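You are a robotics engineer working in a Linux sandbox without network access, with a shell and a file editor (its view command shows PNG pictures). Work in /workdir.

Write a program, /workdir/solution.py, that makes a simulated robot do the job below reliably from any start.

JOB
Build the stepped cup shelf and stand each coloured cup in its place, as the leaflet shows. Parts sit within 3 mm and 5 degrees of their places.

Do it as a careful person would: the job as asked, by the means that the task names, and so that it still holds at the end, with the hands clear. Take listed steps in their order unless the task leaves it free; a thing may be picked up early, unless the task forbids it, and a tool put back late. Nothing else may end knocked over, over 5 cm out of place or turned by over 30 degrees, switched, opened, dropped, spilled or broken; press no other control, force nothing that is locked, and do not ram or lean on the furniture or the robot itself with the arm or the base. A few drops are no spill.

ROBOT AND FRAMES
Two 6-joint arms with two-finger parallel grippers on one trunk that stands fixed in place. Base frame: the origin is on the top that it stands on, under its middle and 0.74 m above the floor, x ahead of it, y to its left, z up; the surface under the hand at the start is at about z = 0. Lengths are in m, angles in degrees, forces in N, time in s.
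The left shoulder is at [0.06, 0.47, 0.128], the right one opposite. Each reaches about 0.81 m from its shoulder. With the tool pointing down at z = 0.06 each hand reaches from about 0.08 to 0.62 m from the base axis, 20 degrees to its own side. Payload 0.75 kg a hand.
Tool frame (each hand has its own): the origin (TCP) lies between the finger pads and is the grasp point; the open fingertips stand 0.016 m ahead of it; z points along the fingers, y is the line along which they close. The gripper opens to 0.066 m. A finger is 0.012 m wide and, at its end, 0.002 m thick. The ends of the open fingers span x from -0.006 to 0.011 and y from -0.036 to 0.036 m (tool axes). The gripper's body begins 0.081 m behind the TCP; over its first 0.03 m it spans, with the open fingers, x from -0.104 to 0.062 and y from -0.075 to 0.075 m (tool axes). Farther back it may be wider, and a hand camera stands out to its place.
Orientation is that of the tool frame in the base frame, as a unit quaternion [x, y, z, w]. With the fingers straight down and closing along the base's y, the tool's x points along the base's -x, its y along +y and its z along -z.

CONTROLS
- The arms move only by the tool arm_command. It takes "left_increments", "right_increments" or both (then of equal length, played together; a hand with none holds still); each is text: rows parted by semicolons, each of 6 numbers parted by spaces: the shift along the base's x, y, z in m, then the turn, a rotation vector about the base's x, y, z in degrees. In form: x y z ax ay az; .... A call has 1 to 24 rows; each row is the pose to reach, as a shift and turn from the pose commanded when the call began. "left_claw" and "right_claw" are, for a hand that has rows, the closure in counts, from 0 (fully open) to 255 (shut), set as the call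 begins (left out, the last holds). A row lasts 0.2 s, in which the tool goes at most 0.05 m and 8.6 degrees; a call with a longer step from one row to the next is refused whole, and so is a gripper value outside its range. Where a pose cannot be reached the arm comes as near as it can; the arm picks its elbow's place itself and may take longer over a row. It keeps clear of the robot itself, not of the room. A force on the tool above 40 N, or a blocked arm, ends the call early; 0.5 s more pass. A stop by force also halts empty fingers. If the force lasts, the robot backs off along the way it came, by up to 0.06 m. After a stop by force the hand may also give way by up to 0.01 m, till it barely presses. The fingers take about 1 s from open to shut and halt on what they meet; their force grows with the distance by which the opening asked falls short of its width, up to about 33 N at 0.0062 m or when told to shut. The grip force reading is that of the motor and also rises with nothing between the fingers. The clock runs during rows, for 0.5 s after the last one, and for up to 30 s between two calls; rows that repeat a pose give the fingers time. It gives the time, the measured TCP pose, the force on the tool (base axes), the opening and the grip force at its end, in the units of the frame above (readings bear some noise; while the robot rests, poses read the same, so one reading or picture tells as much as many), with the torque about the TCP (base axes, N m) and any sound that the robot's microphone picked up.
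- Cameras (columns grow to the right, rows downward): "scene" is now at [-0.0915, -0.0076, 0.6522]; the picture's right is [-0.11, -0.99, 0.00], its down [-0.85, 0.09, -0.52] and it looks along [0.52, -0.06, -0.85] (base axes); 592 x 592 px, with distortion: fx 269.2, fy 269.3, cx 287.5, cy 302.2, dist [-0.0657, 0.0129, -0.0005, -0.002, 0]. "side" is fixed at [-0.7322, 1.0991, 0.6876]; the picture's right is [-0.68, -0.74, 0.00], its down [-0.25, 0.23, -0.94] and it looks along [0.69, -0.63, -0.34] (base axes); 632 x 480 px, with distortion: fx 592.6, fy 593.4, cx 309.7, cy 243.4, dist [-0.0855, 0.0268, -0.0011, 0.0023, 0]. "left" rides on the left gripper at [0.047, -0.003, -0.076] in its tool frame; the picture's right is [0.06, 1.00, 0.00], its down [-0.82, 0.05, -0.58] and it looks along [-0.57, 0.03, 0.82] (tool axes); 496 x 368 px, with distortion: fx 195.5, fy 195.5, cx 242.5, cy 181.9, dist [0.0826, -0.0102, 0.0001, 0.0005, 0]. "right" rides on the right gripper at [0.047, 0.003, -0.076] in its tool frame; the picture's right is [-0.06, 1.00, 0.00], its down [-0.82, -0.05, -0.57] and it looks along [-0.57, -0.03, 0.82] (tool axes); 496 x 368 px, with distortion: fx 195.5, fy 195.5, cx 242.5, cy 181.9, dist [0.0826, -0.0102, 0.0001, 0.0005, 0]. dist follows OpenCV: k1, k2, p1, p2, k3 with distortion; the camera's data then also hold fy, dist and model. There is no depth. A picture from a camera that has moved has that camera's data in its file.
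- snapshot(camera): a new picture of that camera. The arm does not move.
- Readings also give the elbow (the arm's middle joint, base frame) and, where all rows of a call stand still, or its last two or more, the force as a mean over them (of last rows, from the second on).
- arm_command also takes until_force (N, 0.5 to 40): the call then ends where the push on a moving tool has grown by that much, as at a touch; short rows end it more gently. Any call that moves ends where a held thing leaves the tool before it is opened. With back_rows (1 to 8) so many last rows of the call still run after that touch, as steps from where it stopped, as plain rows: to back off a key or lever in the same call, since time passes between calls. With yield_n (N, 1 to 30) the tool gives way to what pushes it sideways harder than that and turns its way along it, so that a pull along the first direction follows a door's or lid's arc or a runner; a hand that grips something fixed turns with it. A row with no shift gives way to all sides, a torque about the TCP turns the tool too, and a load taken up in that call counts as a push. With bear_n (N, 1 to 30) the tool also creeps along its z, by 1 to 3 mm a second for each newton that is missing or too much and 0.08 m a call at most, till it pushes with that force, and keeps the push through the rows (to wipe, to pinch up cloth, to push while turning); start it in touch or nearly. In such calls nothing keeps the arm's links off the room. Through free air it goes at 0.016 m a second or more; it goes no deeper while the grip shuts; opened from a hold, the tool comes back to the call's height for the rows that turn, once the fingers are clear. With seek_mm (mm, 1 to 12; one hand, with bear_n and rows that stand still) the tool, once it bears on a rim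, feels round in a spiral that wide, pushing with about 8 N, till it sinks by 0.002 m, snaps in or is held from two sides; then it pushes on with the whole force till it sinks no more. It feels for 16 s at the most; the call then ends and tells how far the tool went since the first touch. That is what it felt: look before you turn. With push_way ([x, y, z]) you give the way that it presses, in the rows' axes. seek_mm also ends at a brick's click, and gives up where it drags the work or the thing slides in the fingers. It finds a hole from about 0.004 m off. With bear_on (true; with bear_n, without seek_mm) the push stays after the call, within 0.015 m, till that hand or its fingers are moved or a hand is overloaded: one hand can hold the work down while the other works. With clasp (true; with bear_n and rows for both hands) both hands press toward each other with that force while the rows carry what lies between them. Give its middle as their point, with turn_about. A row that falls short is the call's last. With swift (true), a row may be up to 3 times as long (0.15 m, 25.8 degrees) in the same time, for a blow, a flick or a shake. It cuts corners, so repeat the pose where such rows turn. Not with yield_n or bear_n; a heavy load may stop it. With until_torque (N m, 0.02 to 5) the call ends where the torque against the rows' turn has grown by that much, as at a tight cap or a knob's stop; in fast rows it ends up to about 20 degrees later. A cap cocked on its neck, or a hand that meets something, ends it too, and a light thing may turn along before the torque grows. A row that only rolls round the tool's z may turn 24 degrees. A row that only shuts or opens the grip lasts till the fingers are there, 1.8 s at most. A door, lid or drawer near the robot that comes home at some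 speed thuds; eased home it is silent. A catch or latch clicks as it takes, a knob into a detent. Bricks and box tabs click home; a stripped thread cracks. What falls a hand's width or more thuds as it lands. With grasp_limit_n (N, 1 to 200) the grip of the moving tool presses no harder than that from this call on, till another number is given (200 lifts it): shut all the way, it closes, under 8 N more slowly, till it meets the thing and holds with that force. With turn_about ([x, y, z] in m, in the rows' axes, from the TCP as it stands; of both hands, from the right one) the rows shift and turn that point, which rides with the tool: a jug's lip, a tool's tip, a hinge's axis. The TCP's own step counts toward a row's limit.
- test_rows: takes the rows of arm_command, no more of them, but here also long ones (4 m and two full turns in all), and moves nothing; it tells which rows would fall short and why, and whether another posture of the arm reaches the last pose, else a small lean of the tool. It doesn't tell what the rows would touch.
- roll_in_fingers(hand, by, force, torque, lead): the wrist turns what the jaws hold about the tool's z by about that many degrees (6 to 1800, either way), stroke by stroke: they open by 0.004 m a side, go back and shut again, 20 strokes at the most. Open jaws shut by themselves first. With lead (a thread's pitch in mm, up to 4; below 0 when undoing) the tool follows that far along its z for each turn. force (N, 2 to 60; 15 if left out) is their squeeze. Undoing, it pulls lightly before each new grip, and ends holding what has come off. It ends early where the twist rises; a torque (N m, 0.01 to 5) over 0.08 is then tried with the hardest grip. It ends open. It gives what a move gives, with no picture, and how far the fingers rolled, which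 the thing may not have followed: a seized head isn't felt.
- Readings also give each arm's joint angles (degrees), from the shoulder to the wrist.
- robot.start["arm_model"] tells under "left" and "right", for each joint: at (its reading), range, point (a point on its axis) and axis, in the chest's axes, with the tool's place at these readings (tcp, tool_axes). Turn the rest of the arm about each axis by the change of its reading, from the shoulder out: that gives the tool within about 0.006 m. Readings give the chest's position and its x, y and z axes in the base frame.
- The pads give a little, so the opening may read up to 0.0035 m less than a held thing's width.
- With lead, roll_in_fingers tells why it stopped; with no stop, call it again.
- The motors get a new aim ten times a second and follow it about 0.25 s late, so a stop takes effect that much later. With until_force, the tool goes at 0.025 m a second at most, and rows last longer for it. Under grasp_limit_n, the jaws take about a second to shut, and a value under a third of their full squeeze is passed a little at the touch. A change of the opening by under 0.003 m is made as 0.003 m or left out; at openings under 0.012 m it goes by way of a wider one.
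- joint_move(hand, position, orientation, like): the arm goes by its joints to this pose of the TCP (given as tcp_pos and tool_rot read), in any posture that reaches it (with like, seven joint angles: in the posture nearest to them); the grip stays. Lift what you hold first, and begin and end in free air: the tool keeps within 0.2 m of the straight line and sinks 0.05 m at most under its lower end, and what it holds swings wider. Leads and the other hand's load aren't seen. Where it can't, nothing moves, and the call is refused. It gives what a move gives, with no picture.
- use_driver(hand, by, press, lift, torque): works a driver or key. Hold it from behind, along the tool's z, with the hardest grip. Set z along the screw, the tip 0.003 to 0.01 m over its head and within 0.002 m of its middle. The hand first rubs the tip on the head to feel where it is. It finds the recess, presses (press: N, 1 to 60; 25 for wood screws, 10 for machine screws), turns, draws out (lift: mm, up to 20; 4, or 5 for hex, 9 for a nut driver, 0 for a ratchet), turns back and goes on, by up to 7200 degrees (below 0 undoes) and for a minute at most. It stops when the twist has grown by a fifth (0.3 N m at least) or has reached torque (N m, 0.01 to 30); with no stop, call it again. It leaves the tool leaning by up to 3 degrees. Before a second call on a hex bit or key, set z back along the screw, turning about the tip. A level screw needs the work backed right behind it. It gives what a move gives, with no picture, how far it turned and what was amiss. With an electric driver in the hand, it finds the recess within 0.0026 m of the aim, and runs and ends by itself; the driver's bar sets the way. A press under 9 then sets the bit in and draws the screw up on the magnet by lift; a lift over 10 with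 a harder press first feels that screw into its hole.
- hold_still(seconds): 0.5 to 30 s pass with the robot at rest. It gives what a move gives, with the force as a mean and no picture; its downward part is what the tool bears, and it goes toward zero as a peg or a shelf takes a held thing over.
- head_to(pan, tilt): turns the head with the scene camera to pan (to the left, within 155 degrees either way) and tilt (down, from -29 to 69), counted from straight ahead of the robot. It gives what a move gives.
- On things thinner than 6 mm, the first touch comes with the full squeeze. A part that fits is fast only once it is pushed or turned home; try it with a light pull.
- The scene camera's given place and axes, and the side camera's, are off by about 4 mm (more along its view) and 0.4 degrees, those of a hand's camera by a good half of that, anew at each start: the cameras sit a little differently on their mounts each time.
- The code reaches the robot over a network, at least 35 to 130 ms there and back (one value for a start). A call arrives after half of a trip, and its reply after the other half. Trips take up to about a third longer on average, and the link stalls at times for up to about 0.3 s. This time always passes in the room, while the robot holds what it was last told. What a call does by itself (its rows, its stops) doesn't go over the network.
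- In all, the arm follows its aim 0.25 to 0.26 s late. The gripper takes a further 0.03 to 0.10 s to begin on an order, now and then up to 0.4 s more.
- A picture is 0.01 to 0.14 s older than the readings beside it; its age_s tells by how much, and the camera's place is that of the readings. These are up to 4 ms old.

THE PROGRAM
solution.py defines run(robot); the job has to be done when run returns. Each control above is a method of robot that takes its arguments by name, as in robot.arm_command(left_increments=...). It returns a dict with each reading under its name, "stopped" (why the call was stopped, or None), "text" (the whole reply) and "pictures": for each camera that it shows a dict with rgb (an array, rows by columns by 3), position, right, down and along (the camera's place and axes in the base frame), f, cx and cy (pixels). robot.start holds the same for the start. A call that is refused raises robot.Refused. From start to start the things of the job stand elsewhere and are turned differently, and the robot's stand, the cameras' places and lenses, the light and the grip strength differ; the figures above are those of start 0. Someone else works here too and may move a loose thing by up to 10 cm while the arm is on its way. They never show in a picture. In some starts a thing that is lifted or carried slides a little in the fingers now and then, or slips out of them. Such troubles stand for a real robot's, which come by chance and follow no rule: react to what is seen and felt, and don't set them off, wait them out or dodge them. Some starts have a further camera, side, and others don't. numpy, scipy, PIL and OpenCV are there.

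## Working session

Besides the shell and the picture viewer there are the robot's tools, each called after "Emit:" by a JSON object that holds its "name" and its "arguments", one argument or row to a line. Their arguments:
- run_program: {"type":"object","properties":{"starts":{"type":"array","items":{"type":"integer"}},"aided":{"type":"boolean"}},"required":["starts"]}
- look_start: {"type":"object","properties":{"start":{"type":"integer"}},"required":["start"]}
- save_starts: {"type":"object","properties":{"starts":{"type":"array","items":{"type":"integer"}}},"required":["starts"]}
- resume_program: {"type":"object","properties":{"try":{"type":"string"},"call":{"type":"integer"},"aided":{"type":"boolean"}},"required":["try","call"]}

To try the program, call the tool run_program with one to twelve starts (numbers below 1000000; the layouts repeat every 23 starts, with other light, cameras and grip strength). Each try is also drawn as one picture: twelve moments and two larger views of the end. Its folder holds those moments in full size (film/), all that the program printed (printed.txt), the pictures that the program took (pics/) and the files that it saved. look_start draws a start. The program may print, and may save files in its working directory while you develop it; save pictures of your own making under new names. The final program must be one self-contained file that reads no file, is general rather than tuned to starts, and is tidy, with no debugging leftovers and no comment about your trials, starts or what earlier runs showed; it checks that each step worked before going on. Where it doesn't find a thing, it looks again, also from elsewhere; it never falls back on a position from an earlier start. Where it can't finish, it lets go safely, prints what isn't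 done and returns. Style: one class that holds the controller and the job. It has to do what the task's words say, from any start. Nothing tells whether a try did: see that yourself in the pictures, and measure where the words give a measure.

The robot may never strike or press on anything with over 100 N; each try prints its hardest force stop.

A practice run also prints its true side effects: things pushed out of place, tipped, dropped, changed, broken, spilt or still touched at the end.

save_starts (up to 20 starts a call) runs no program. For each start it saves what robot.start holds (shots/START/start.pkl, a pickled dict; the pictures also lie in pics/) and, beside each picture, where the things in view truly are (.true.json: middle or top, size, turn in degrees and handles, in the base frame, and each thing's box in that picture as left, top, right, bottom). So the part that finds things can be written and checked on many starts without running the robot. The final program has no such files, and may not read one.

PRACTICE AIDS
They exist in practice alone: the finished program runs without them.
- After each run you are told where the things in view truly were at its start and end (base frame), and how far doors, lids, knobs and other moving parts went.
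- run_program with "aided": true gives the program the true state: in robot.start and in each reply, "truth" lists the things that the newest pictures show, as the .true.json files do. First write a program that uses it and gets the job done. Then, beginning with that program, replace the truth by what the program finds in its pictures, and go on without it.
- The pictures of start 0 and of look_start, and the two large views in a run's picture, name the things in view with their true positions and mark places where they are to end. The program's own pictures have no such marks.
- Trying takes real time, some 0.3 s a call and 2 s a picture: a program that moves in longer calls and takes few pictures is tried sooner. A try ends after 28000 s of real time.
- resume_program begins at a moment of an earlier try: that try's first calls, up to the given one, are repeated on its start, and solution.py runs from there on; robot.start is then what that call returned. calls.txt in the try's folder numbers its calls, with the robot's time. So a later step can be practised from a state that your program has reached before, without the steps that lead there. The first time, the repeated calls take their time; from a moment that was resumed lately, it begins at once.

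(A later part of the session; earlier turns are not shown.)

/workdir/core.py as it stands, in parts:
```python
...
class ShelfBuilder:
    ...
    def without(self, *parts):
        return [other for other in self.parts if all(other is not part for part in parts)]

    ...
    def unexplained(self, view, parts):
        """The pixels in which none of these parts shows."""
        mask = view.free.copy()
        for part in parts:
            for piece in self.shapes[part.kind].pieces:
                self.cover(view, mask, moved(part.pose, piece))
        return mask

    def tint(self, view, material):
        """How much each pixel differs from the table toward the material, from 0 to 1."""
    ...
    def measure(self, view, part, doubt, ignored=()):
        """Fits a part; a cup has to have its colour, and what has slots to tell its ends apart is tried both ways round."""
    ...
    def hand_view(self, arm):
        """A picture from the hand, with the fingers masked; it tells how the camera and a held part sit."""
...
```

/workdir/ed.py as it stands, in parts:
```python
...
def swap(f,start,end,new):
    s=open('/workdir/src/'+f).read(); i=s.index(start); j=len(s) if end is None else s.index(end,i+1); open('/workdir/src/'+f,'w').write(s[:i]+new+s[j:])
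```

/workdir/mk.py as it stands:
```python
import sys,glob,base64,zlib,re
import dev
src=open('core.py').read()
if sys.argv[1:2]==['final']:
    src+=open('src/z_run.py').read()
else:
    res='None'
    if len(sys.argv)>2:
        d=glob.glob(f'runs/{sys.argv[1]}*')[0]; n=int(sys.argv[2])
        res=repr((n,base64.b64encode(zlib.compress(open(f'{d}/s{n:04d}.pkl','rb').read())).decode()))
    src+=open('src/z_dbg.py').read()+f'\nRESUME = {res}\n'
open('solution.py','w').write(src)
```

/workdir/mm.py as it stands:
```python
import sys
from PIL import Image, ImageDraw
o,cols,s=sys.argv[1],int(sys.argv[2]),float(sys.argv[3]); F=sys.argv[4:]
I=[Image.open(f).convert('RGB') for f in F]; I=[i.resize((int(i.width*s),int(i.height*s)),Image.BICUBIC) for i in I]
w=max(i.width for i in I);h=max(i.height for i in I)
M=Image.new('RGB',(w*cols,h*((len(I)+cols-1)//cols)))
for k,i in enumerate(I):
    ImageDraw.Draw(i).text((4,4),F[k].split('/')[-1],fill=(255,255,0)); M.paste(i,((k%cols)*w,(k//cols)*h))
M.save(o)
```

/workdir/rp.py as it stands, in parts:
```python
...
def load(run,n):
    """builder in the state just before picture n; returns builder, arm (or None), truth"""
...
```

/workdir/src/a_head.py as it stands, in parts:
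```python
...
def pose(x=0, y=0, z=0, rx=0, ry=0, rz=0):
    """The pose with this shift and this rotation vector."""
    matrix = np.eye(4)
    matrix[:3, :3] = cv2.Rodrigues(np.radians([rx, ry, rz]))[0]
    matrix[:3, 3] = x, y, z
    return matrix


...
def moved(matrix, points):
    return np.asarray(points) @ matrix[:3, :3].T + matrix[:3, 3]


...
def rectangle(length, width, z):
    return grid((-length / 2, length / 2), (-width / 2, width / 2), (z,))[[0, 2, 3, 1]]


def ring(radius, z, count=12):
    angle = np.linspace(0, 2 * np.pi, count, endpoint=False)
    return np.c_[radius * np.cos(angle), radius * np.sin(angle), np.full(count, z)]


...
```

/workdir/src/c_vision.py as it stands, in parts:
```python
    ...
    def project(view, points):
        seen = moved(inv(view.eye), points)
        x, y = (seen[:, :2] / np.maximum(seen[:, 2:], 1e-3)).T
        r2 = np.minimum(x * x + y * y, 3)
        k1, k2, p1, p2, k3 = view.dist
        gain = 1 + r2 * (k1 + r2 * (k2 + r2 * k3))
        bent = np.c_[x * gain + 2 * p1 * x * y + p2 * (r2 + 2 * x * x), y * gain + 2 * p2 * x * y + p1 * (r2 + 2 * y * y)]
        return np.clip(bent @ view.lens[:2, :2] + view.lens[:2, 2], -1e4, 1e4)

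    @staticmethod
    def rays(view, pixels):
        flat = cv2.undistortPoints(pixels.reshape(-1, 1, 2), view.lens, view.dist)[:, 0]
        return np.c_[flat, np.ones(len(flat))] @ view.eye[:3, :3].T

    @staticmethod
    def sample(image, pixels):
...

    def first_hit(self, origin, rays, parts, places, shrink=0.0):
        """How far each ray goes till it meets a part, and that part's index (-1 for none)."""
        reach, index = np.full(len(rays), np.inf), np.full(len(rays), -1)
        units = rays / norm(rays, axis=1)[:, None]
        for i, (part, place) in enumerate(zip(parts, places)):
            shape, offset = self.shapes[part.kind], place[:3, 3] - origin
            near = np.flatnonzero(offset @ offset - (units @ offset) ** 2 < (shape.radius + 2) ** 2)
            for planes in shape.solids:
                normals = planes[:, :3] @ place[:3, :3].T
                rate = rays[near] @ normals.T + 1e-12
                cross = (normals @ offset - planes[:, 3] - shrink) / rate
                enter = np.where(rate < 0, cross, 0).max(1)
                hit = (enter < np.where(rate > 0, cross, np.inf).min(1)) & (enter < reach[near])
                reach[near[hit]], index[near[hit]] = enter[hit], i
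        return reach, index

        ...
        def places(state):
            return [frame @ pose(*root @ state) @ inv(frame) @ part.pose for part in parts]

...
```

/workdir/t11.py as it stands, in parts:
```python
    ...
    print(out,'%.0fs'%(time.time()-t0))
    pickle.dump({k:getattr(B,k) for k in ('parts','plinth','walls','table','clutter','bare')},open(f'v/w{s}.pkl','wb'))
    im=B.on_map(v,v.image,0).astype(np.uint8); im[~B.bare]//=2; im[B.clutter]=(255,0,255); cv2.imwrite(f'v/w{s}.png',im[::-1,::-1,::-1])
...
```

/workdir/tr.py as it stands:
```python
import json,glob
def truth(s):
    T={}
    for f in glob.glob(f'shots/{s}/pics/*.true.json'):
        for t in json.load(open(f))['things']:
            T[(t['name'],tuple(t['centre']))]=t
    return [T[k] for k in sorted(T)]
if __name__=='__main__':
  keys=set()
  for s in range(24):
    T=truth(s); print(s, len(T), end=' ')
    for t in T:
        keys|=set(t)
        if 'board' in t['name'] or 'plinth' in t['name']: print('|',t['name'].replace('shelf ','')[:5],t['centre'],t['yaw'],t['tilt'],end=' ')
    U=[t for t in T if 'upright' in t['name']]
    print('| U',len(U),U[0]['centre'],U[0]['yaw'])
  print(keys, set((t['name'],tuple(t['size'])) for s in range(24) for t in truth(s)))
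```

```bash
cd /workdir && export OMP_NUM_THREADS=1 OPENBLAS_NUM_THREADS=1 && sed -i "s/for k in ('parts','plinth','walls','table','clutter','bare')/for k in ('parts','plinth','walls','table','clutter','bare','rack')/" t11.py && timeout 500 python3 t11.py 9 14 17 19 && python3 mk.py && wc -l solution.py
```

```text
9 |le 48/80 |pl 89/65 e2 |lo 81/62 70/36 e6 |up 68/46 e3 |me 80/49 80/49 e4 |sh 82/53 |bl 58/34 e4 |re 60/40 e2 |gr 65/51 e1 |ye 65/44 e1 |wh 65/40 56/47 e2 |wh 56/47 9s
14 |le 51/79 |pl 85/58 e3 |lo 85/57 84/53 e8 |up 62/45 e6 |me 80/60 81/56 e4 |sh 78/59 |bl 63/48 e3 |re 57/52 e1 |gr 58/43 e5 |ye 65/44 e3 |wh 65/40 62/41 e4 |wh 62/41 10s
17 |le 52/78 |pl 86/59 86/59 e7 |lo 84/62 e11 |up 69/40 e12 |me 82/45 e9 |sh 84/51 |bl 68/50 e8 |re 56/40 e9 |gr 64/38 e11 |ye 64/36 e7 |wh 58/40 58/36 e15 |wh 58/36 10s
19 |le 51/79 |pl 85/55 e5 |lo 84/64 68/23 e9 |up 70/40 e5 |me 77/59 e10 |sh 83/47 |bl 53/44 e9 |re 59/43 e4 |gr 66/48 e5 |ye 55/41 e2 |wh 55/33 50/28 e12 |wh 50/28 8s
1506 solution.py
```

Emit:
{"name": "run_program", "arguments": {
  "starts": [9,14,16,17,19,20],
  "aided": true
}}

```text
start 9: the program ran to its end; ended at 998 s after 623 calls; force stops 0; side effects: none; picture: runs/019_start9/film.png
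truly, at the start (base frame, m): shelf plinth middle [0.297, -0.039, 0.012], turned -107.0 degrees; shelf upright middle [0.347, 0.315, 0.044], turned -90.0 degrees; shelf upright middle [0.347, 0.265, 0.044], turned -90.0 degrees; shelf upright middle [0.346, 0.215, 0.044], turned -90.0 degrees; glazed cup middle [0.569, 0.311, 0.015], turned -163.0 degrees; glazed cup middle [0.442, 0.085, 0.015], turned -147.0 degrees; long shelf board middle [0.364, -0.39, 0.018], turned -1.0 degrees; shelf upright middle [0.346, 0.165, 0.044], turned -90.0 degrees; shelf upright middle [0.435, 0.314, 0.044], turned -90.0 degrees; shelf upright middle [0.435, 0.264, 0.044], turned -90.0 degrees; glazed cup middle [0.06, 0.274, 0.015], turned 152.0 degrees; glazed cup middle [0.177, 0.29, 0.015], turned 64.0 degrees; medium shelf board middle [0.42, -0.533, 0.016], turned -29.0 degrees; shelf upright middle [0.434, 0.214, 0.044], turned -90.0 degrees; shelf upright middle [0.434, 0.164, 0.044], turned -90.0 degrees; glazed cup middle [0.252, 0.232, 0.015], turned -172.0 degrees
truly, at the end (base frame, m): shelf plinth middle [0.193, 0.028, 0.012], turned -88.0 degrees; shelf upright middle [0.197, -0.082, 0.12], turned 92.0 degrees; shelf upright middle [0.188, 0.138, 0.12], turned 92.0 degrees; shelf upright middle [0.192, 0.058, 0.052], turned 92.0 degrees; glazed cup middle [0.188, 0.11, 0.039], turned 137.0 degrees; glazed cup middle [0.194, -0.023, 0.039], turned -176.0 degrees; long shelf board middle [0.193, 0.028, 0.086], turned -88.0 degrees; shelf upright middle [0.188, 0.16, 0.052], turned 92.0 degrees; shelf upright middle [0.192, 0.036, 0.188], turned 92.0 degrees; shelf upright middle [0.188, 0.116, 0.188], turned 92.0 degrees; glazed cup middle [0.191, 0.072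, 0.107], turned 169.0 degrees; glazed cup middle [0.196, -0.037, 0.107], turned 5.0 degrees; medium shelf board middle [0.192, 0.028, 0.154], turned -88.0 degrees; shelf upright middle [0.193, 0.008, 0.12], turned -88.0 degrees; shelf upright middle [0.198, -0.104, 0.052], turned -88.0 degrees; glazed cup middle [0.195, -0.038, 0.175], turned -94.0 degrees
The shelf is built and the cups stand in their places.
worst cup 2.1 wood 1.5 tilt 0 built 17
calls 623 t 997.5

start 14: the program ran to its end; ended at 1145 s after 719 calls; force stops 0; side effects: none; picture: runs/019_start14/film.png
truly, at the start (base frame, m): shelf plinth middle [0.344, 0.023, 0.012], turned -91.0 degrees; shelf upright middle [0.36, 0.374, 0.044], turned -90.0 degrees; shelf upright middle [0.36, 0.324, 0.044], turned -90.0 degrees; shelf upright middle [0.36, 0.274, 0.044], turned -90.0 degrees; glazed cup middle [0.094, 0.293, 0.015], turned -80.0 degrees; glazed cup middle [0.256, 0.221, 0.015], turned -6.0 degrees; long shelf board middle [0.306, -0.223, 0.018], turned -11.0 degrees; shelf upright middle [0.36, 0.224, 0.044], turned -90.0 degrees; shelf upright middle [0.448, 0.373, 0.044], turned -90.0 degrees; shelf upright middle [0.448, 0.323, 0.044], turned -90.0 degrees; glazed cup middle [0.242, 0.464, 0.015], turned 1.0 degrees; glazed cup middle [0.455, 0.074, 0.015], turned -15.0 degrees; medium shelf board middle [0.381, -0.482, 0.006], turned -83.0 degrees; shelf upright middle [0.448, 0.273, 0.044], turned -90.0 degrees; shelf upright middle [0.448, 0.223, 0.044], turned -90.0 degrees; glazed cup middle [0.073, 0.207, 0.015], turned 99.0 degrees
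truly, at the end (base frame, m): shelf plinth middle [0.204, 0.032, 0.012], turned -88.0 degrees; shelf upright middle [0.208, -0.078, 0.12], turned 92.0 degrees; shelf upright middle [0.202, 0.142, 0.12], turned -88.0 degrees; shelf upright middle [0.204, 0.062, 0.052], turned -88.0 degrees; glazed cup middle [0.203, 0.113, 0.039], turned -63.0 degrees; glazed cup middle [0.207, -0.019, 0.039], turned -22.0 degrees; long shelf board middle [0.205, 0.032, 0.086], turned -88.0 degrees; shelf upright middle [0.201, 0.164, 0.052], turned 92.0 degrees; shelf upright middle [0.205, 0.04, 0.188], turned 92.0 degrees; shelf upright middle [0.203, 0.12, 0.188], turned 92.0 degrees; glazed cup middle [0.203, 0.077, 0.107], turned -55.0 degrees; glazed cup middle [0.206, -0.032, 0.107], turned 71.0 degrees; medium shelf board middle [0.205, 0.032, 0.154], turned -88.0 degrees; shelf upright middle [0.206, 0.012, 0.12], turned -88.0 degrees; shelf upright middle [0.208, -0.1, 0.052], turned -88.0 degrees; glazed cup middle [0.208, -0.033, 0.175], turned 26.0 degrees
[53] recover the right arm has stopped short: stopped in row 4 (right hand): the he
[53] slide right arm has stopped short: stopped in row 4 (right hand): held thing
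[303] build 5 long part lies otherwise than planned
[428] build 9 green part has moved
The shelf is built and the cups stand in their places.
worst cup 2.3 wood 1.5 tilt 0 built 17
calls 719 t 1144.5

start 16: the program ran to its end; ended at 1081 s after 737 calls; force stops 0; side effects: none; picture: runs/019_start16/film.png
truly, at the start (base frame, m): shelf plinth middle [0.22, 0.026, 0.012], turned 103.0 degrees; shelf upright middle [0.419, 0.355, 0.044], turned -84.0 degrees; shelf upright middle [0.425, 0.306, 0.044], turned -84.0 degrees; shelf upright middle [0.43, 0.256, 0.044], turned -84.0 degrees; glazed cup middle [0.45, -0.026, 0.015], turned 44.0 degrees; glazed cup middle [0.305, 0.273, 0.015], turned 155.0 degrees; long shelf board middle [0.257, -0.309, 0.018], turned -5.0 degrees; shelf upright middle [0.436, 0.206, 0.044], turned -84.0 degrees; shelf upright middle [0.507, 0.365, 0.044], turned -84.0 degrees; shelf upright middle [0.512, 0.316, 0.044], turned -84.0 degrees; glazed cup middle [0.204, 0.388, 0.015], turned -66.0 degrees; glazed cup middle [0.35, 0.101, 0.015], turned -13.0 degrees; medium shelf board middle [0.395, -0.544, 0.006], turned 155.0 degrees; shelf upright middle [0.518, 0.266, 0.044], turned -84.0 degrees; shelf upright middle [0.523, 0.216, 0.044], turned -84.0 degrees; glazed cup middle [0.199, 0.271, 0.015], turned -80.0 degrees
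truly, at the end (base frame, m): shelf plinth middle [0.22, 0.046, 0.012], turned 86.0 degrees; shelf upright middle [0.22, 0.065, 0.12], turned -94.0 degrees; shelf upright middle [0.229, 0.177, 0.052], turned -94.0 degrees; shelf upright middle [0.217, 0.016, 0.052], turned -94.0 degrees; glazed cup middle [0.213, -0.034, 0.039], turned 85.0 degrees; glazed cup middle [0.223, 0.096, 0.039], turned 122.0 degrees; long shelf board middle [0.219, 0.045, 0.086], turned 86.0 degrees; shelf upright middle [0.21, -0.086, 0.052], turned -94.0 degrees; shelf upright middle [0.218, 0.037, 0.188], turned -94.0 degrees; shelf upright middle [0.212, -0.043, 0.188], turned -94.0 degrees; glazed cup middle [0.215, 0.0, 0.107], turned -161.0 degrees; glazed cup middle [0.223, 0.11, 0.107], turned -79.0 degrees; medium shelf board middle [0.219, 0.045, 0.154], turned 86.0 degrees; shelf upright middle [0.227, 0.155, 0.12], turned -94.0 degrees; shelf upright middle [0.211, -0.065, 0.12], turned -94.0 degrees; glazed cup middle [0.222, 0.11, 0.175], turned -87.0 degrees
[29] slide shelf is not where it was
[62] make_ medium part lies otherwise than planned
[68] make_ medium part lies otherwise than planned
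The shelf is built and the cups stand in their places.
worst cup 3.0 wood 1.9 tilt 0 built 17
calls 737 t 1081.2

start 17: the program ran to its end; ended at 516 s after 174 calls; force stops 0; side effects: none; picture: runs/019_start17/film.png
truly, at the start (base frame, m): shelf plinth middle [0.292, 0.042, 0.012], turned -86.0 degrees; shelf upright middle [0.411, 0.436, 0.044], turned -94.0 degrees; shelf upright middle [0.408, 0.386, 0.044], turned -94.0 degrees; shelf upright middle [0.405, 0.336, 0.044], turned -94.0 degrees; glazed cup middle [0.158, 0.131, 0.015], turned -165.0 degrees; glazed cup middle [0.371, 0.529, 0.015], turned -140.0 degrees; long shelf board middle [0.366, -0.266, 0.018], turned 12.0 degrees; shelf upright middle [0.402, 0.286, 0.044], turned -94.0 degrees; shelf upright middle [0.499, 0.43, 0.044], turned -94.0 degrees; shelf upright middle [0.496, 0.381, 0.044], turned -94.0 degrees; glazed cup middle [0.197, 0.359, 0.015], turned -169.0 degrees; glazed cup middle [0.304, 0.334, 0.015], turned 31.0 degrees; medium shelf board middle [0.349, -0.412, 0.016], turned -139.0 degrees; shelf upright middle [0.493, 0.331, 0.044], turned -94.0 degrees; shelf upright middle [0.489, 0.281, 0.044], turned -94.0 degrees; glazed cup middle [0.222, 0.283, 0.015], turned 31.0 degrees
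truly, at the end (base frame, m): shelf plinth middle [0.206, 0.028, 0.012], turned -89.0 degrees; shelf upright middle [0.411, 0.436, 0.044], turned -94.0 degrees; shelf upright middle [0.408, 0.386, 0.044], turned -94.0 degrees; shelf upright middle [0.405, 0.336, 0.044], turned -94.0 degrees; glazed cup middle [0.079, 0.119, 0.015], turned 179.0 degrees; glazed cup middle [0.371, 0.529, 0.015], turned -140.0 degrees; long shelf board middle [0.366, -0.266, 0.018], turned 12.0 degrees; shelf upright middle [0.402, 0.286, 0.044], turned -94.0 degrees; shelf upright middle [0.499, 0.43, 0.044], turned -94.0 degrees; shelf upright middle [0.496, 0.381, 0.044], turned -94.0 degrees; glazed cup middle [0.197, 0.359, 0.015], turned -169.0 degrees; glazed cup middle [0.304, 0.334, 0.015], turned 31.0 degrees; medium shelf board middle [0.349, -0.412, 0.016], turned -139.0 degrees; shelf upright middle [0.493, 0.331, 0.044], turned -94.0 degrees; shelf upright middle [0.489, 0.281, 0.044], turned -94.0 degrees; glazed cup middle [0.222, 0.283, 0.015], turned 31.0 degrees
[42] slide shelf is not where it was
[107] make_ white part has moved
[113] make_ white part has moved
[119] make_ white part has moved
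[125] make_ white part has moved
[131] make_ white part has moved
[137] make_ white part has moved
[143] make_ white part has moved
[149] make_ white part has moved
[155] make_ white part has moved
[161] make_ white part has moved
[167] make_ white part has moved
[173] make_ white part has moved
Cannot go on: the white part has moved.
Steps not done: 1 (upright), 2 (upright), 3 (upright), 4 (white), 5 (blue), 6 (long), 7 (upright), 8 (upright), 9 (upright), 10 (green), 11 (yellow), 12 (medium), 13 (upright), 14 (upright), 15 (red), 16 (short), 17 (white)
worst cup 406.4 wood 399.4 tilt 7 built 0
calls 174 t 516.2

start 19: the program ran to its end; ended at 1082 s after 806 calls; force stops 0; side effects: none; picture: runs/019_start19/film.png
truly, at the start (base frame, m): shelf plinth middle [0.33, -0.02, 0.012], turned 180.0 degrees; shelf upright middle [0.366, 0.435, 0.044], turned -91.0 degrees; shelf upright middle [0.365, 0.385, 0.044], turned -91.0 degrees; shelf upright middle [0.364, 0.335, 0.044], turned -91.0 degrees; glazed cup middle [0.624, 0.342, 0.015], turned -134.0 degrees; glazed cup middle [0.329, 0.544, 0.015], turned 66.0 degrees; long shelf board middle [0.251, -0.25, 0.018], turned 5.0 degrees; shelf upright middle [0.363, 0.285, 0.044], turned -91.0 degrees; shelf upright middle [0.454, 0.433, 0.044], turned -91.0 degrees; shelf upright middle [0.453, 0.383, 0.044], turned -91.0 degrees; glazed cup middle [0.421, 0.106, 0.015], turned 48.0 degrees; glazed cup middle [0.253, 0.093, 0.015], turned -39.0 degrees; medium shelf board middle [0.51, -0.409, 0.006], turned 180.0 degrees; shelf upright middle [0.452, 0.333, 0.044], turned -91.0 degrees; shelf upright middle [0.451, 0.283, 0.044], turned -91.0 degrees; glazed cup middle [0.216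, 0.353, 0.015], turned 180.0 degrees
truly, at the end (base frame, m): shelf plinth middle [0.207, 0.053, 0.012], turned 90.0 degrees; shelf upright middle [0.207, -0.035, 0.188], turned -90.0 degrees; shelf upright middle [0.207, -0.057, 0.12], turned 90.0 degrees; shelf upright middle [0.207, 0.023, 0.052], turned 90.0 degrees; glazed cup middle [0.207, -0.027, 0.039], turned 168.0 degrees; glazed cup middle [0.208, 0.005, 0.243], turned 35.0 degrees; long shelf board middle [0.207, 0.053, 0.086], turned 90.0 degrees; shelf upright middle [0.206, -0.079, 0.052], turned 90.0 degrees; shelf upright middle [0.207, 0.045, 0.188], turned 90.0 degrees; shelf upright middle [0.208, 0.163, 0.12], turned 90.0 degrees; glazed cup middle [0.207, 0.007, 0.107], turned 48.0 degrees; glazed cup middle [0.209, 0.118, 0.107], turned -38.0 degrees; medium shelf board middle [0.208, 0.053, 0.154], turned 90.0 degrees; shelf upright middle [0.208, 0.073, 0.12], turned 90.0 degrees; shelf upright middle [0.208, 0.185, 0.052], turned 90.0 degrees; glazed cup middle [0.209, 0.118, 0.175], turned -161.0 degrees
[267] build 3 white part lies otherwise than planned
[329] build 3 white part lies otherwise than planned
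[705] build 14 red part has moved
The shelf is built and the cups stand in their places.
worst cup 1.7 wood 1.0 tilt 0 built 17
calls 806 t 1081.4

start 20: the program ran to its end; ended at 1017 s after 592 calls; force stops 0; side effects: none; picture: runs/019_start20/film.png
truly, at the start (base frame, m): shelf plinth middle [0.352, -0.029, 0.012], turned -90.0 degrees; shelf upright middle [0.396, 0.325, 0.044], turned -90.0 degrees; shelf upright middle [0.396, 0.275, 0.044], turned -90.0 degrees; shelf upright middle [0.396, 0.225, 0.044], turned -90.0 degrees; glazed cup middle [0.254, 0.026, 0.015], turned 89.0 degrees; glazed cup middle [0.293, 0.414, 0.015], turned 130.0 degrees; long shelf board middle [0.19, -0.179, 0.006], turned 85.0 degrees; shelf upright middle [0.396, 0.175, 0.044], turned -90.0 degrees; shelf upright middle [0.484, 0.325, 0.044], turned -90.0 degrees; shelf upright middle [0.484, 0.275, 0.044], turned -90.0 degrees; glazed cup middle [0.188, 0.02, 0.015], turned 1.0 degrees; glazed cup middle [0.444, 0.066, 0.015], turned -81.0 degrees; medium shelf board middle [0.482, -0.492, 0.006], turned -135.0 degrees; shelf upright middle [0.484, 0.225, 0.044], turned -90.0 degrees; shelf upright middle [0.484, 0.175, 0.044], turned -90.0 degrees; glazed cup middle [0.133, 0.308, 0.015], turned -7.0 degrees
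truly, at the end (base frame, m): shelf plinth middle [0.214, 0.028, 0.012], turned -84.0 degrees; shelf upright middle [0.226, -0.081, 0.12], turned -84.0 degrees; shelf upright middle [0.228, -0.103, 0.052], turned -84.0 degrees; shelf upright middle [0.211, 0.058, 0.052], turned -84.0 degrees; glazed cup middle [0.207, 0.109, 0.039], turned 67.0 degrees; glazed cup middle [0.209, 0.076, 0.243], turned 73.0 degrees; long shelf board middle [0.215, 0.028, 0.086], turned -84.0 degrees; shelf upright middle [0.201, 0.159, 0.052], turned -84.0 degrees; shelf upright middle [0.214, 0.036, 0.188], turned -84.0 degrees; shelf upright middle [0.206, 0.116, 0.188], turned -84.0 degrees; glazed cup middle [0.209, 0.073, 0.107], turned 19.0 degrees; glazed cup middle [0.22, -0.037, 0.107], turned -104.0 degrees; medium shelf board middle [0.214, 0.028, 0.154], turned -84.0 degrees; shelf upright middle [0.216, 0.008, 0.12], turned -84.0 degrees; shelf upright middle [0.203, 0.138, 0.12], turned -84.0 degrees; glazed cup middle [0.221, -0.036, 0.175], turned -120.0 degrees
The shelf is built and the cups stand in their places.
worst cup 1.3 wood 1.0 tilt 0 built 17
calls 592 t 1017.3
```

```bash
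cd /workdir && cp -r src src_019 && cat lg.sh && ./lg.sh 019_start17 95 125 | cut -c1-220
```

```text
#!/bin/bash
# lg.sh run from to [pattern to drop]
d=$(ls -d runs/$1* | head -1)
awk -v a=$2 -v b=$3 '{n=substr($1,2)+0; if(n>=a&&n<=b)print}' $d/log.txt | grep -v " n0 $" | grep -Ev "${4:-zzzz}" | sed -E 's/^\[([0-9]+) [0-9]+\]/\1/; s/ +/ /g; s/\[ /[/g; s/ \]/]/g; s/-0\.( |\])/0\1/g; s/\.( |\])/\1/g' | cut -c1-150
98 TEXT test_rows left hand would fall short: row 24 (row 24: the arm would meet the robot's body; short by 0.009 m and 0.0 degrees; no clear posture 
100 PICK white left lean 30 cost 0.71 [603 302.3 15.4]
103 travel left [603.5 304 75.6] room 14
104 fit upright 8 m0.05 n141 [2.2 -6.1 -0.8 0.2 0 0.1]
104 look left shelf False d4 off [0.7 0.1 0 1.3 2.4 -5.1 0.2 1.3 0.1 -0.3 0 0] w65.5
104 plinth true-est [2.6 -3.1 0 -0.3]
104 fit white 1 m0.04 n70 [9.4 -2.5 0.8 0 0.1 0]
104 locate white False [] [603 302.3 15.4]
106 travel left [280 480 300] room 17
107 locate white True [(0.58, 0.34)] [603.1 302.2 15]
107 TROUBLE the white part has moved
107 RECOVER
107 ===== make_room cpu 27
107 PICK white left lean 30 cost 0.82 [603.1 302.2 15]
109 travel left [603.6 304 75.2] room 13
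110 fit upright 8 m0.09 n126 [3.1 -9 -0.7 0.1 0 1.2]
110 look left shelf False d4 off [0.7 0.1 0 1.3 2.4 -5.1 0.2 1.3 0.1 -0.3 0 0] w65.5
110 plinth true-est [2.6 -3.1 0 -0.3]
110 fit white 1 m0.04 n70 [7.3 -5.4 1.8 0 -0.1 0]
110 locate white False [] [603.1 302.2 15]
112 travel left [280 480 300] room 17
113 locate white True [(0.58, 0.34)] [603.1 302.2 15]
113 TROUBLE the white part has moved
113 RECOVER
113 ===== make_room cpu 32
113 PICK white left lean 40 cost 0.89 [603.1 302.2 15]
115 travel left [604 305.3 74.7] room 23
116 fit upright 8 m0.16 n180 [3.2 -5.8 0.3 -0.3 -0.2 -0.3]
116 look left shelf False d4 off [0.7 0.1 0 1.3 2.4 -5.1 0.2 1.3 0.1 -0.3 0 0] w65.5
116 plinth true-est [2.6 -3.1 0 -0.3]
116 fit white 1 m0.06 n77 [2.3 -5.5 1.5 0.1 -0.1 0]
116 locate white False [] [603.1 302.2 15]
118 travel left [280 480 300] room 30
119 locate white True [(0.58, 0.36)] [603 302.3 15]
119 TROUBLE the white part has moved
119 RECOVER
119 ===== make_room cpu 36
119 PICK white left lean 30 cost 0.95 [603 302.3 15]
121 travel left [603.5 304.1 75.2] room 14
122 fit upright 8 m0.08 n134 [2.4 -6.8 -0.8 0.2 0 0.4]
122 look left shelf False d4 off [0.7 0.1 0 1.3 2.4 -5.1 0.2 1.3 0.1 -0.3 0 0] w65.5
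122 plinth true-est [2.6 -3.1 0 -0.3]
122 fit white 1 m0.04 n70 [8.8 -1.3 0.8 0 0.1 0]
122 locate white False [] [603 302.3 15]
124 travel left [280 480 300] room 17
125 locate white True [(0.58, 0.37)] [603 302.4 15]
125 TROUBLE the white part has moved
125 RECOVER
125 ===== make_room cpu 40
125 PICK white left lean 40 cost 1.00 [603 302.4 15]
```

```bash
cd /workdir && python3 mm.py v/m.png 2 0.7 runs/019_start17/o0104.jpg runs/019_start17/o0116.jpg && python3 - <<'E'
import pickle
from dev import *
p,s,T=pickle.load(open('runs/019_start17/p0104.pkl','rb'))
for t in T: print(t['name'],t['centre'],t['yaw'])
for a in s['parts']: print(a.kind,a.state,a.pose[:3,3].round())
p,s,T=pickle.load(open('runs/019_start17/p0107.pkl','rb'))
for t in T: print(t['name'],t['centre'],t['yaw'])
E
./lg.sh 019_start17 0 60 "fit|settle|follow|claw|travel" | cut -c1-150
```

```text
shelf plinth [0.206, 0.028, 0.012] -89.0
shelf upright [0.411, 0.436, 0.044] -94.0
shelf upright [0.408, 0.386, 0.044] -94.0
shelf upright [0.405, 0.336, 0.044] -94.0
glazed cup [0.079, 0.119, 0.015] 179.0
glazed cup [0.371, 0.529, 0.015] -140.0
long shelf board [0.366, -0.266, 0.018] 12.0
shelf upright [0.402, 0.286, 0.044] -94.0
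shelf upright [0.499, 0.43, 0.044] -94.0
shelf upright [0.496, 0.381, 0.044] -94.0
glazed cup [0.197, 0.359, 0.015] -169.0
glazed cup [0.304, 0.334, 0.015] 31.0
medium shelf board [0.349, -0.412, 0.016] -139.0
shelf upright [0.493, 0.331, 0.044] -94.0
shelf upright [0.489, 0.281, 0.044] -94.0
glazed cup [0.222, 0.283, 0.015] 31.0
post fixed [0. 0. 0.]
foot fixed [ 60. 470.   0.]
foot fixed [  60. -470.    0.]
leaflet fixed [513.  25.   8.]
long loose [ 379. -268.   13.]
upright racked [497. 286.  44.]
upright racked [410. 291.  43.]
upright racked [501. 336.  44.]
upright racked [413. 341.  43.]
upright racked [504. 385.  44.]
upright racked [416. 391.  43.]
upright racked [507. 435.  44.]
upright racked [419. 441.  43.]
medium loose [ 355. -409.   11.]
short loose [ 356. -176.   14.]
blue loose [ 79. 120.  16.]
red loose [231. 285.  15.]
green loose [314. 336.  15.]
yellow loose [204. 360.  16.]
white loose [384. 537.  15.]
white loose [603. 302.  15.]
rack fixed [461. 362.   7.]
plinth built [209.  31.  12.]
shelf plinth [0.206, 0.028, 0.012] -89.0
shelf upright [0.411, 0.436, 0.044] -94.0
shelf upright [0.408, 0.386, 0.044] -94.0
shelf upright [0.405, 0.336, 0.044] -94.0
glazed cup [0.079, 0.119, 0.015] 179.0
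glazed cup [0.371, 0.529, 0.015] -140.0
long shelf board [0.366, -0.266, 0.018] 12.0
shelf upright [0.402, 0.286, 0.044] -94.0
shelf upright [0.499, 0.43, 0.044] -94.0
shelf upright [0.496, 0.381, 0.044] -94.0
glazed cup [0.197, 0.359, 0.015] -169.0
glazed cup [0.304, 0.334, 0.015] 31.0
medium shelf board [0.349, -0.412, 0.016] -139.0
shelf upright [0.493, 0.331, 0.044] -94.0
shelf upright [0.489, 0.281, 0.044] -94.0
glazed cup [0.222, 0.283, 0.015] 31.0
6 locate leaflet True [(0.52, 0.78)] [512.7 25.3 7.5]
6 locate plinth True [(0.86, 0.61), (0.86, 0.61)] [298.9 44.9 12.3]
6 locate long True [(0.84, 0.62), (0.72, 0.26)] [375.5 -265.6 12.7]
6 locate upright True [(0.7, 0.4)] [500.3 284.1 43.4]
6 locate medium True [(0.82, 0.44)] [355.4 -409 11.1]
6 locate short True [(0.83, 0.47)] [357.8 -178.8 12.5]
6 locate blue True [(0.68, 0.51)] [166.1 132.2 15.7]
6 locate red True [(0.56, 0.41)] [230.8 285 15.5]
6 locate green True [(0.64, 0.46)] [313.9 335.7 15.2]
6 locate yellow True [(0.64, 0.39)] [204.1 360.1 15.5]
6 locate white True [(0.58, 0.4), (0.58, 0.38)] [383.7 537 15.4]
6 locate white True [(0.58, 0.38)] [603 302.3 15.4]
6 ===== calibrate right cpu 8
9 look right shelf True d4 off [-0.2 -0.2 -0.2 2.9 -2.4 2.5 0 0 0 0 0 0] w66.1
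9 plinth true-est [5.7 -6.6 0 0.2]
11 look right shelf True d2 off [-0.6 -0.4 -0.3 3.8 -1.7 1.5 -0.2 -0.1 0 0 -0.2 0] w66.1
11 plinth true-est [5.1 -2.8 0 -0.2]
14 look right shelf True d2 off [-0.6 -0.4 -0.3 3.8 -1.8 1.5 0 -0.2 0.1 0 -0.2 0] w66.1
14 plinth true-est [5.3 -2.8 0 -0.2]
14 measure plinth [(95.5, 15.1, 0.54), (83.2, -0.3, 0.27)]
14 ===== calibrate left cpu 9
19 look left shelf True d6 off [0.7 0.1 0.2 1.9 2 -4.2 0 0 0 0 0 0] w66.1
19 plinth true-est [4.6 -2.7 0 0.2]
21 look left shelf True d2 off [0.5 0 0.2 1.8 2.3 -5 -0.1 0.3 0 -0.2 -0.1 0] w66.1
21 plinth true-est [5.8 -1.2 0 -0.3]
24 look left shelf True d5 off [0.5 0 0.3 1.7 2.1 -5.1 -0.1 0.6 -0.4 -0.3 0 0] w66.1
24 plinth true-est [5.2 -1.7 0 -0.4]
24 measure plinth [(168.7, 30.3, 0.48), (152.0, 14.5, 0.46)]
24 ===== slide_plinth cpu 10
24 PICK blue left lean 10 cost 0.10 [159.8 135.2 14.6]
26 look left shelf True d10 off [0.6 0.2 0 1.6 2.2 -4.9 -0.2 1.1 0.1 -0.3 0 0] w66.1
26 plinth true-est [4.1 -3.3 0 -0.4]
31 PUT blue [80 120 15.1]
34 look left shelf True d6 off [0.7 0.4 -0.2 1.4 2.3 -5.2 0 1.2 0.1 -0.3 0 0] w37.1
34 plinth true-est [3.7 -3.3 0 -0.8]
34 held true-est [0.4 -1.2 -0.7] yaw 179/30.5 tilt 0/0.2
37 ===== slide_plinth cpu 12
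42 TROUBLE the shelf is not where it was
42 RECOVER
50 locate plinth True [(0.86, 0.63)] [377.3 41.5 11.7]
53 look right shelf True d2 off [-0.6 -0.5 0 3.7 -1.8 0.9 0.1 -0.4 0 0 -0.2 0] w66.1
53 plinth true-est [5.4 -2.7 0 -0.4]
53 ===== slide_plinth cpu 16
55 look right shelf True d6 off [-0.6 -0.5 -0.1 3.8 -1.8 1.1 0.1 -0.1 0.2 0.1 -0.2 0] w66.1
55 plinth true-est [5.3 -1.9 0 -0.1]
```

View /workdir/v/m.png

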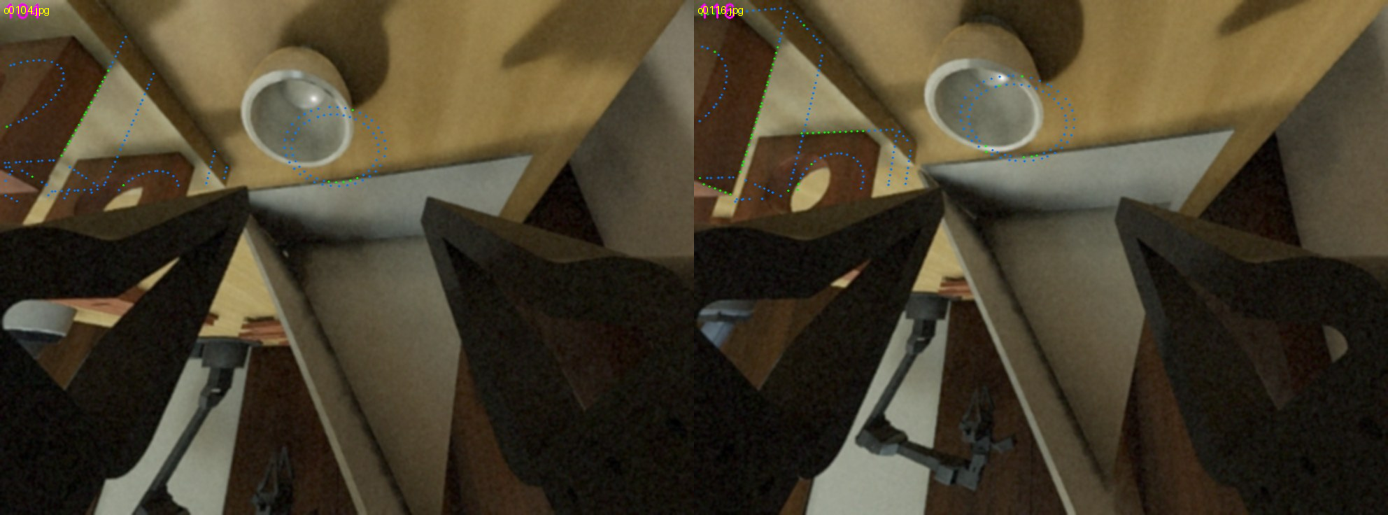

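```bash
cd /workdir && cat rp.py && ls runs/019_start17/*.pkl | tr '\n' ' ' | cut -c1-1500
```

```text
from dev import *
SH=None
def pics(run):
    d=(glob.glob(f'runs/{run}') or glob.glob(f'runs/{run}*'))[0]; return [int(f[-8:-4]) for f in sorted(glob.glob(d+'/p[0-9]*.pkl'))]
def load(run,n):
    """builder in the state just before picture n; returns builder, arm (or None), truth"""
    global SH
    d=(glob.glob(f'runs/{run}') or glob.glob(f'runs/{run}*'))[0]; pic,st,T=pickle.load(open(f'{d}/p{n:04d}.pkl','rb'))
    B=ShelfBuilder.__new__(ShelfBuilder); SH=SH or B.make_shapes(); B.shapes=SH; B.__dict__.update(st)
    B.robot=Record(snapshot=lambda camera:{'pictures':{camera:pic}}); B.picture=pic
    p=np.array(pic['position'])*1000
    arm=None if pic['rgb'].shape[0]==592 else min(B.arms,key=lambda a:norm((B.frames(a,a.joints)[-1]@a.mount)[:3,3]-p))
    return B,arm,T
def truepose(T,name,near=None):
    c=[t for t in T or [] if name in t['name']]
    if not c: return None
    t=min(c,key=lambda t:0 if near is None else norm(np.array(t['centre'])*1000-near))
    return pose(*np.array(t['centre'])*1000,rz=t['yaw'])
runs/019_start17/calls.pkl runs/019_start17/p0006.pkl runs/019_start17/p0009.pkl runs/019_start17/p0011.pkl runs/019_start17/p0014.pkl runs/019_start17/p0019.pkl runs/019_start17/p0021.pkl runs/019_start17/p0024.pkl runs/019_start17/p0026.pkl runs/019_start17/p0034.pkl runs/019_start17/p0042.pkl runs/019_start17/p0047.pkl runs/019_start17/p0050.pkl runs/019_start17/p0053.pkl runs/019_start17/p0055.pkl runs/019_start17/p0067.pkl runs/019_start17/p0070.pkl runs/019_start17/p0073.pkl runs/019_start17/p0078.pkl runs/019_start17/p0092.pkl runs/019_start17/p0104.pkl runs/019_start17/p0107.pkl runs/019_start17/p0110.pkl runs/019_start17/p0113.pkl runs/019_start17/p0116.pkl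 runs/019_start17/p0119.pkl runs/019_start17/p0122.pkl runs/019_start17/p0125.pkl runs/019_start17/p0128.pkl runs/019_start17/p0131.pkl runs/019_start17/p0134.pkl runs/019_start17/p0137.pkl runs/019_start17/p0140.pkl runs/019_start17/p0143.pkl runs/019_start17/p0146.pkl runs/019_start17/p0149.pkl runs/019_start17/p0152.pkl runs/019_start17/p0155.pkl runs/019_start17/p0158.pkl runs/019_start17/p0161.pkl runs/019_start17/p0164.pkl runs/019_start17/p0167.pkl runs/019_start17/p0170.pkl runs/019_start17/p0173.pkl runs/019_start17/s0006.pkl runs/019_start17/s0014.pkl runs/019_start17/s0024.pkl runs/019_start17/s0037.pkl runs/019_start17/s0053.pkl runs/019_start17/s0073.pkl runs/019_start17/s0092.pkl runs/019_start17/s0107.pkl runs/019_start17/s0113.pkl runs/019_start17/s0119.pkl runs/019_start17/s0125.pkl runs/019_start1
```

```bash
cd /workdir && cat > t45.py <<'E'
from rp import *
B,arm,T=load('019_start17',104)
W=pickle.load(open('runs/019_start17/s0092.pkl','rb'))[0]
B.table=W['table']
v=B.hand_view(arm)
part=[p for p in B.parts if p.kind=='white'][1]
un=B.unexplained(v,B.without(part)); ti=B.tint(v,'white')
im=np.hstack([v.image.astype(np.uint8)[:,:,::-1],cv2.cvtColor(un*255,cv2.COLOR_GRAY2BGR),cv2.cvtColor((ti*255).astype(np.uint8),cv2.COLOR_GRAY2BGR)])
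cv2.imwrite('v/m.png',im)
for off in [(0,0,0),*ring(18,0,6),*ring(36,0,10)]:
    t0=time.time()
    r=B.measure(v,Record(kind='white',pose=pose(*off)@part.pose),(8,8,3,1,1,0),[part])
    print(np.round(off),round(r.match,2),round(r.count),r.places[0][:3,3].round(1) if r.edge else '',round(time.time()-t0,2))
E
python3 t45.py
```

```text
[0 0 0] 0.04 70 [598.2 293.9  16.1] 0.05
[18.  0.  0.] 0 77 [623.3 295.7  16.9] 0.05
[ 9. 16.  0.] 0 90 [623.8 321.5  14.7] 0.05
[-9. 16.  0.] 0.65 80 [585.2 307.8  14.2] 0.06
[-18.   0.   0.] 0.65 80 [585.1 307.6  14. ] 0.05
[ -9. -16.   0.] 0.03 45 [596.9 272.2  17.3] 0.04
[  9. -16.   0.] 0 61 [617.7 284.9  15.5] 0.04
[36.  0.  0.] 0 83 [640.3 294.6  16.7] 0.05
[29. 21.  0.] 0 88 [624.1 322.3  16. ] 0.05
[11. 34.  0.] 0 72 [610.7 336.4  15.6] 0.04
[-11.  34.   0.] 0 59 [597.2 346.8  14.3] 0.05
[-29.  21.   0.] 0.03 96 [569.2 322.2  15.7] 0.05
[-36.   0.   0.] 0.66 80 [585.1 307.5  13.9] 0.05
[-29. -21.   0.] 0.03 43 [570.2 274.3  16.7] 0.04
[-11. -34.   0.] 0.07 38 [590.  260.6  16.6] 0.04
[ 11. -34.   0.] 0.06 41 [614.5 260.8  16.6] 0.03
[ 29. -21.   0.] 0.04 44 [630.7 266.8  17.5] 0.03
```

View /workdir/v/m.png

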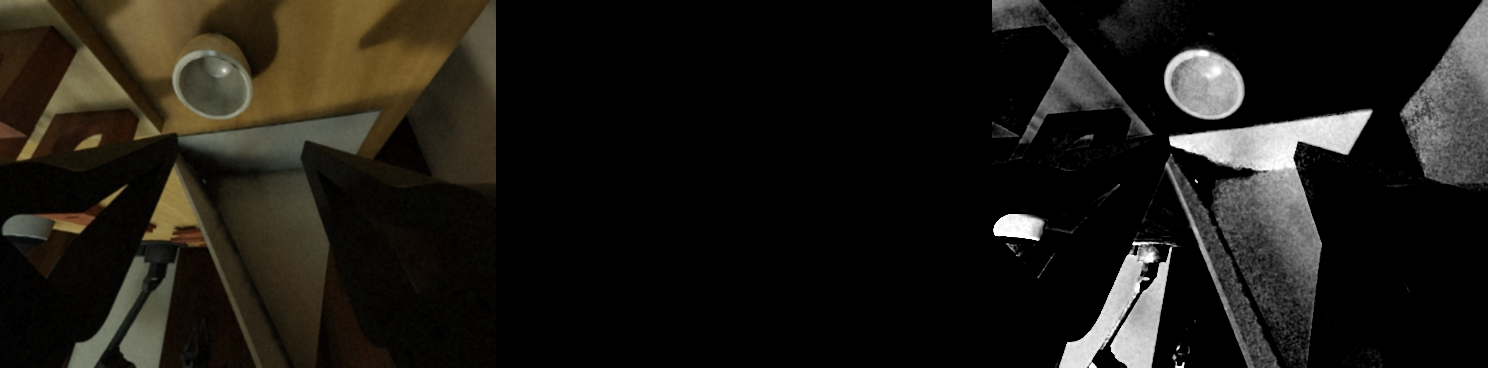

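```bash
cd /workdir && cat > e1.py <<'E'
from ed import *
swap('c_vision','''        seen = moved(inv(view.eye), points)
        corners = np.asarray(points)''','''    def first_hit(''','''        seen = moved(inv(view.eye), points)
        ahead, behind = seen[seen[:, 2] > 1], seen[seen[:, 2] <= 1, None]
        if not len(ahead):
            return
        cuts = behind + (ahead - behind) * (1 - behind[..., 2:]) / (ahead - behind)[..., 2:]
        seen = np.vstack([ahead, *cuts])
        area, corners = cv2.intersectConvexConvex(cv2.convexHull(np.float32(seen[:, :2] / seen[:, 2:])),
                                                  np.float32(rectangle(3.2, 3.2, 0)[:, :2]))
        if area > 0:
            corners = np.c_[corners[:, 0], np.ones(len(corners))]
            border = moved(view.eye, np.vstack(np.linspace(corners, np.roll(corners, -1, 0), 10, axis=1)))
            cv2.fillPoly(mask, [self.project(view, border).round().astype(np.int32)], 0)

''')
E
cat ed.py; python3 e1.py; sed -n '/def cover/,/def first_hit/p' src/c_vision.py; python3 t45.py >/dev/null
```

```text
def sub(f,a,b,c=1):
    s=open('/workdir/src/'+f).read(); assert a in s,(f,a); open('/workdir/src/'+f,'w').write(s.replace(a,b) if c==0 else s.replace(a,b,c))
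def swap(f,start,end,new):
    s=open('/workdir/src/'+f).read(); i=s.index(start); j=len(s) if end is None else s.index(end,i+1); open('/workdir/src/'+f,'w').write(s[:i]+new+s[j:])
    def cover(self, view, mask, points):
        """Clears the mask where the convex hull of the points shows."""
        seen = moved(inv(view.eye), points)
        corners = np.asarray(points)[ConvexHull(seen[:, :2] / np.maximum(seen[:, 2:], 1)).vertices]
        border = np.vstack(np.linspace(corners, np.roll(corners, -1, 0), 10, axis=1))
        cv2.fillPoly(mask, [self.project(view, border).round().astype(np.int32)], 0)

    def first_hit(self, origin, rays, parts, places, shrink=0.0):Traceback (most recent call last):
  File "/workdir/e1.py", line 2, in <module>
    swap('c_vision','''        seen = moved(inv(view.eye), points)
    ~~~~^^^^^^^^^^^^^^^^^^^^^^^^^^^^^^^^^^^^^^^^^^^^^^^^^^^^^^^^^^
            corners = np.asarray(points)''','''    def first_hit(''','''        seen = moved(inv(view.eye), points)
            ^^^^^^^^^^^^^^^^^^^^^^^^^^^^^^^^^^^^^^^^^^^^^^^^^^^^^^^^^^^^^^^^^^^^^^^^^^^^^^^^^^^^^^^^^^^^^^^^^^^^^^^
    ...<11 lines>...
    
    
    ''')
    ^^^^
  File "/workdir/ed.py", line 4, in swap
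    s=open('/workdir/src/'+f).read(); i=s.index(start); j=len(s) if end is None else s.index(end,i+1); open('/workdir/src/'+f,'w').write(s[:i]+new+s[j:])
      ~~~~^^^^^^^^^^^^^^^^^^^
FileNotFoundError: [Errno 2] No such file or directory: '/workdir/src/c_vision'
```

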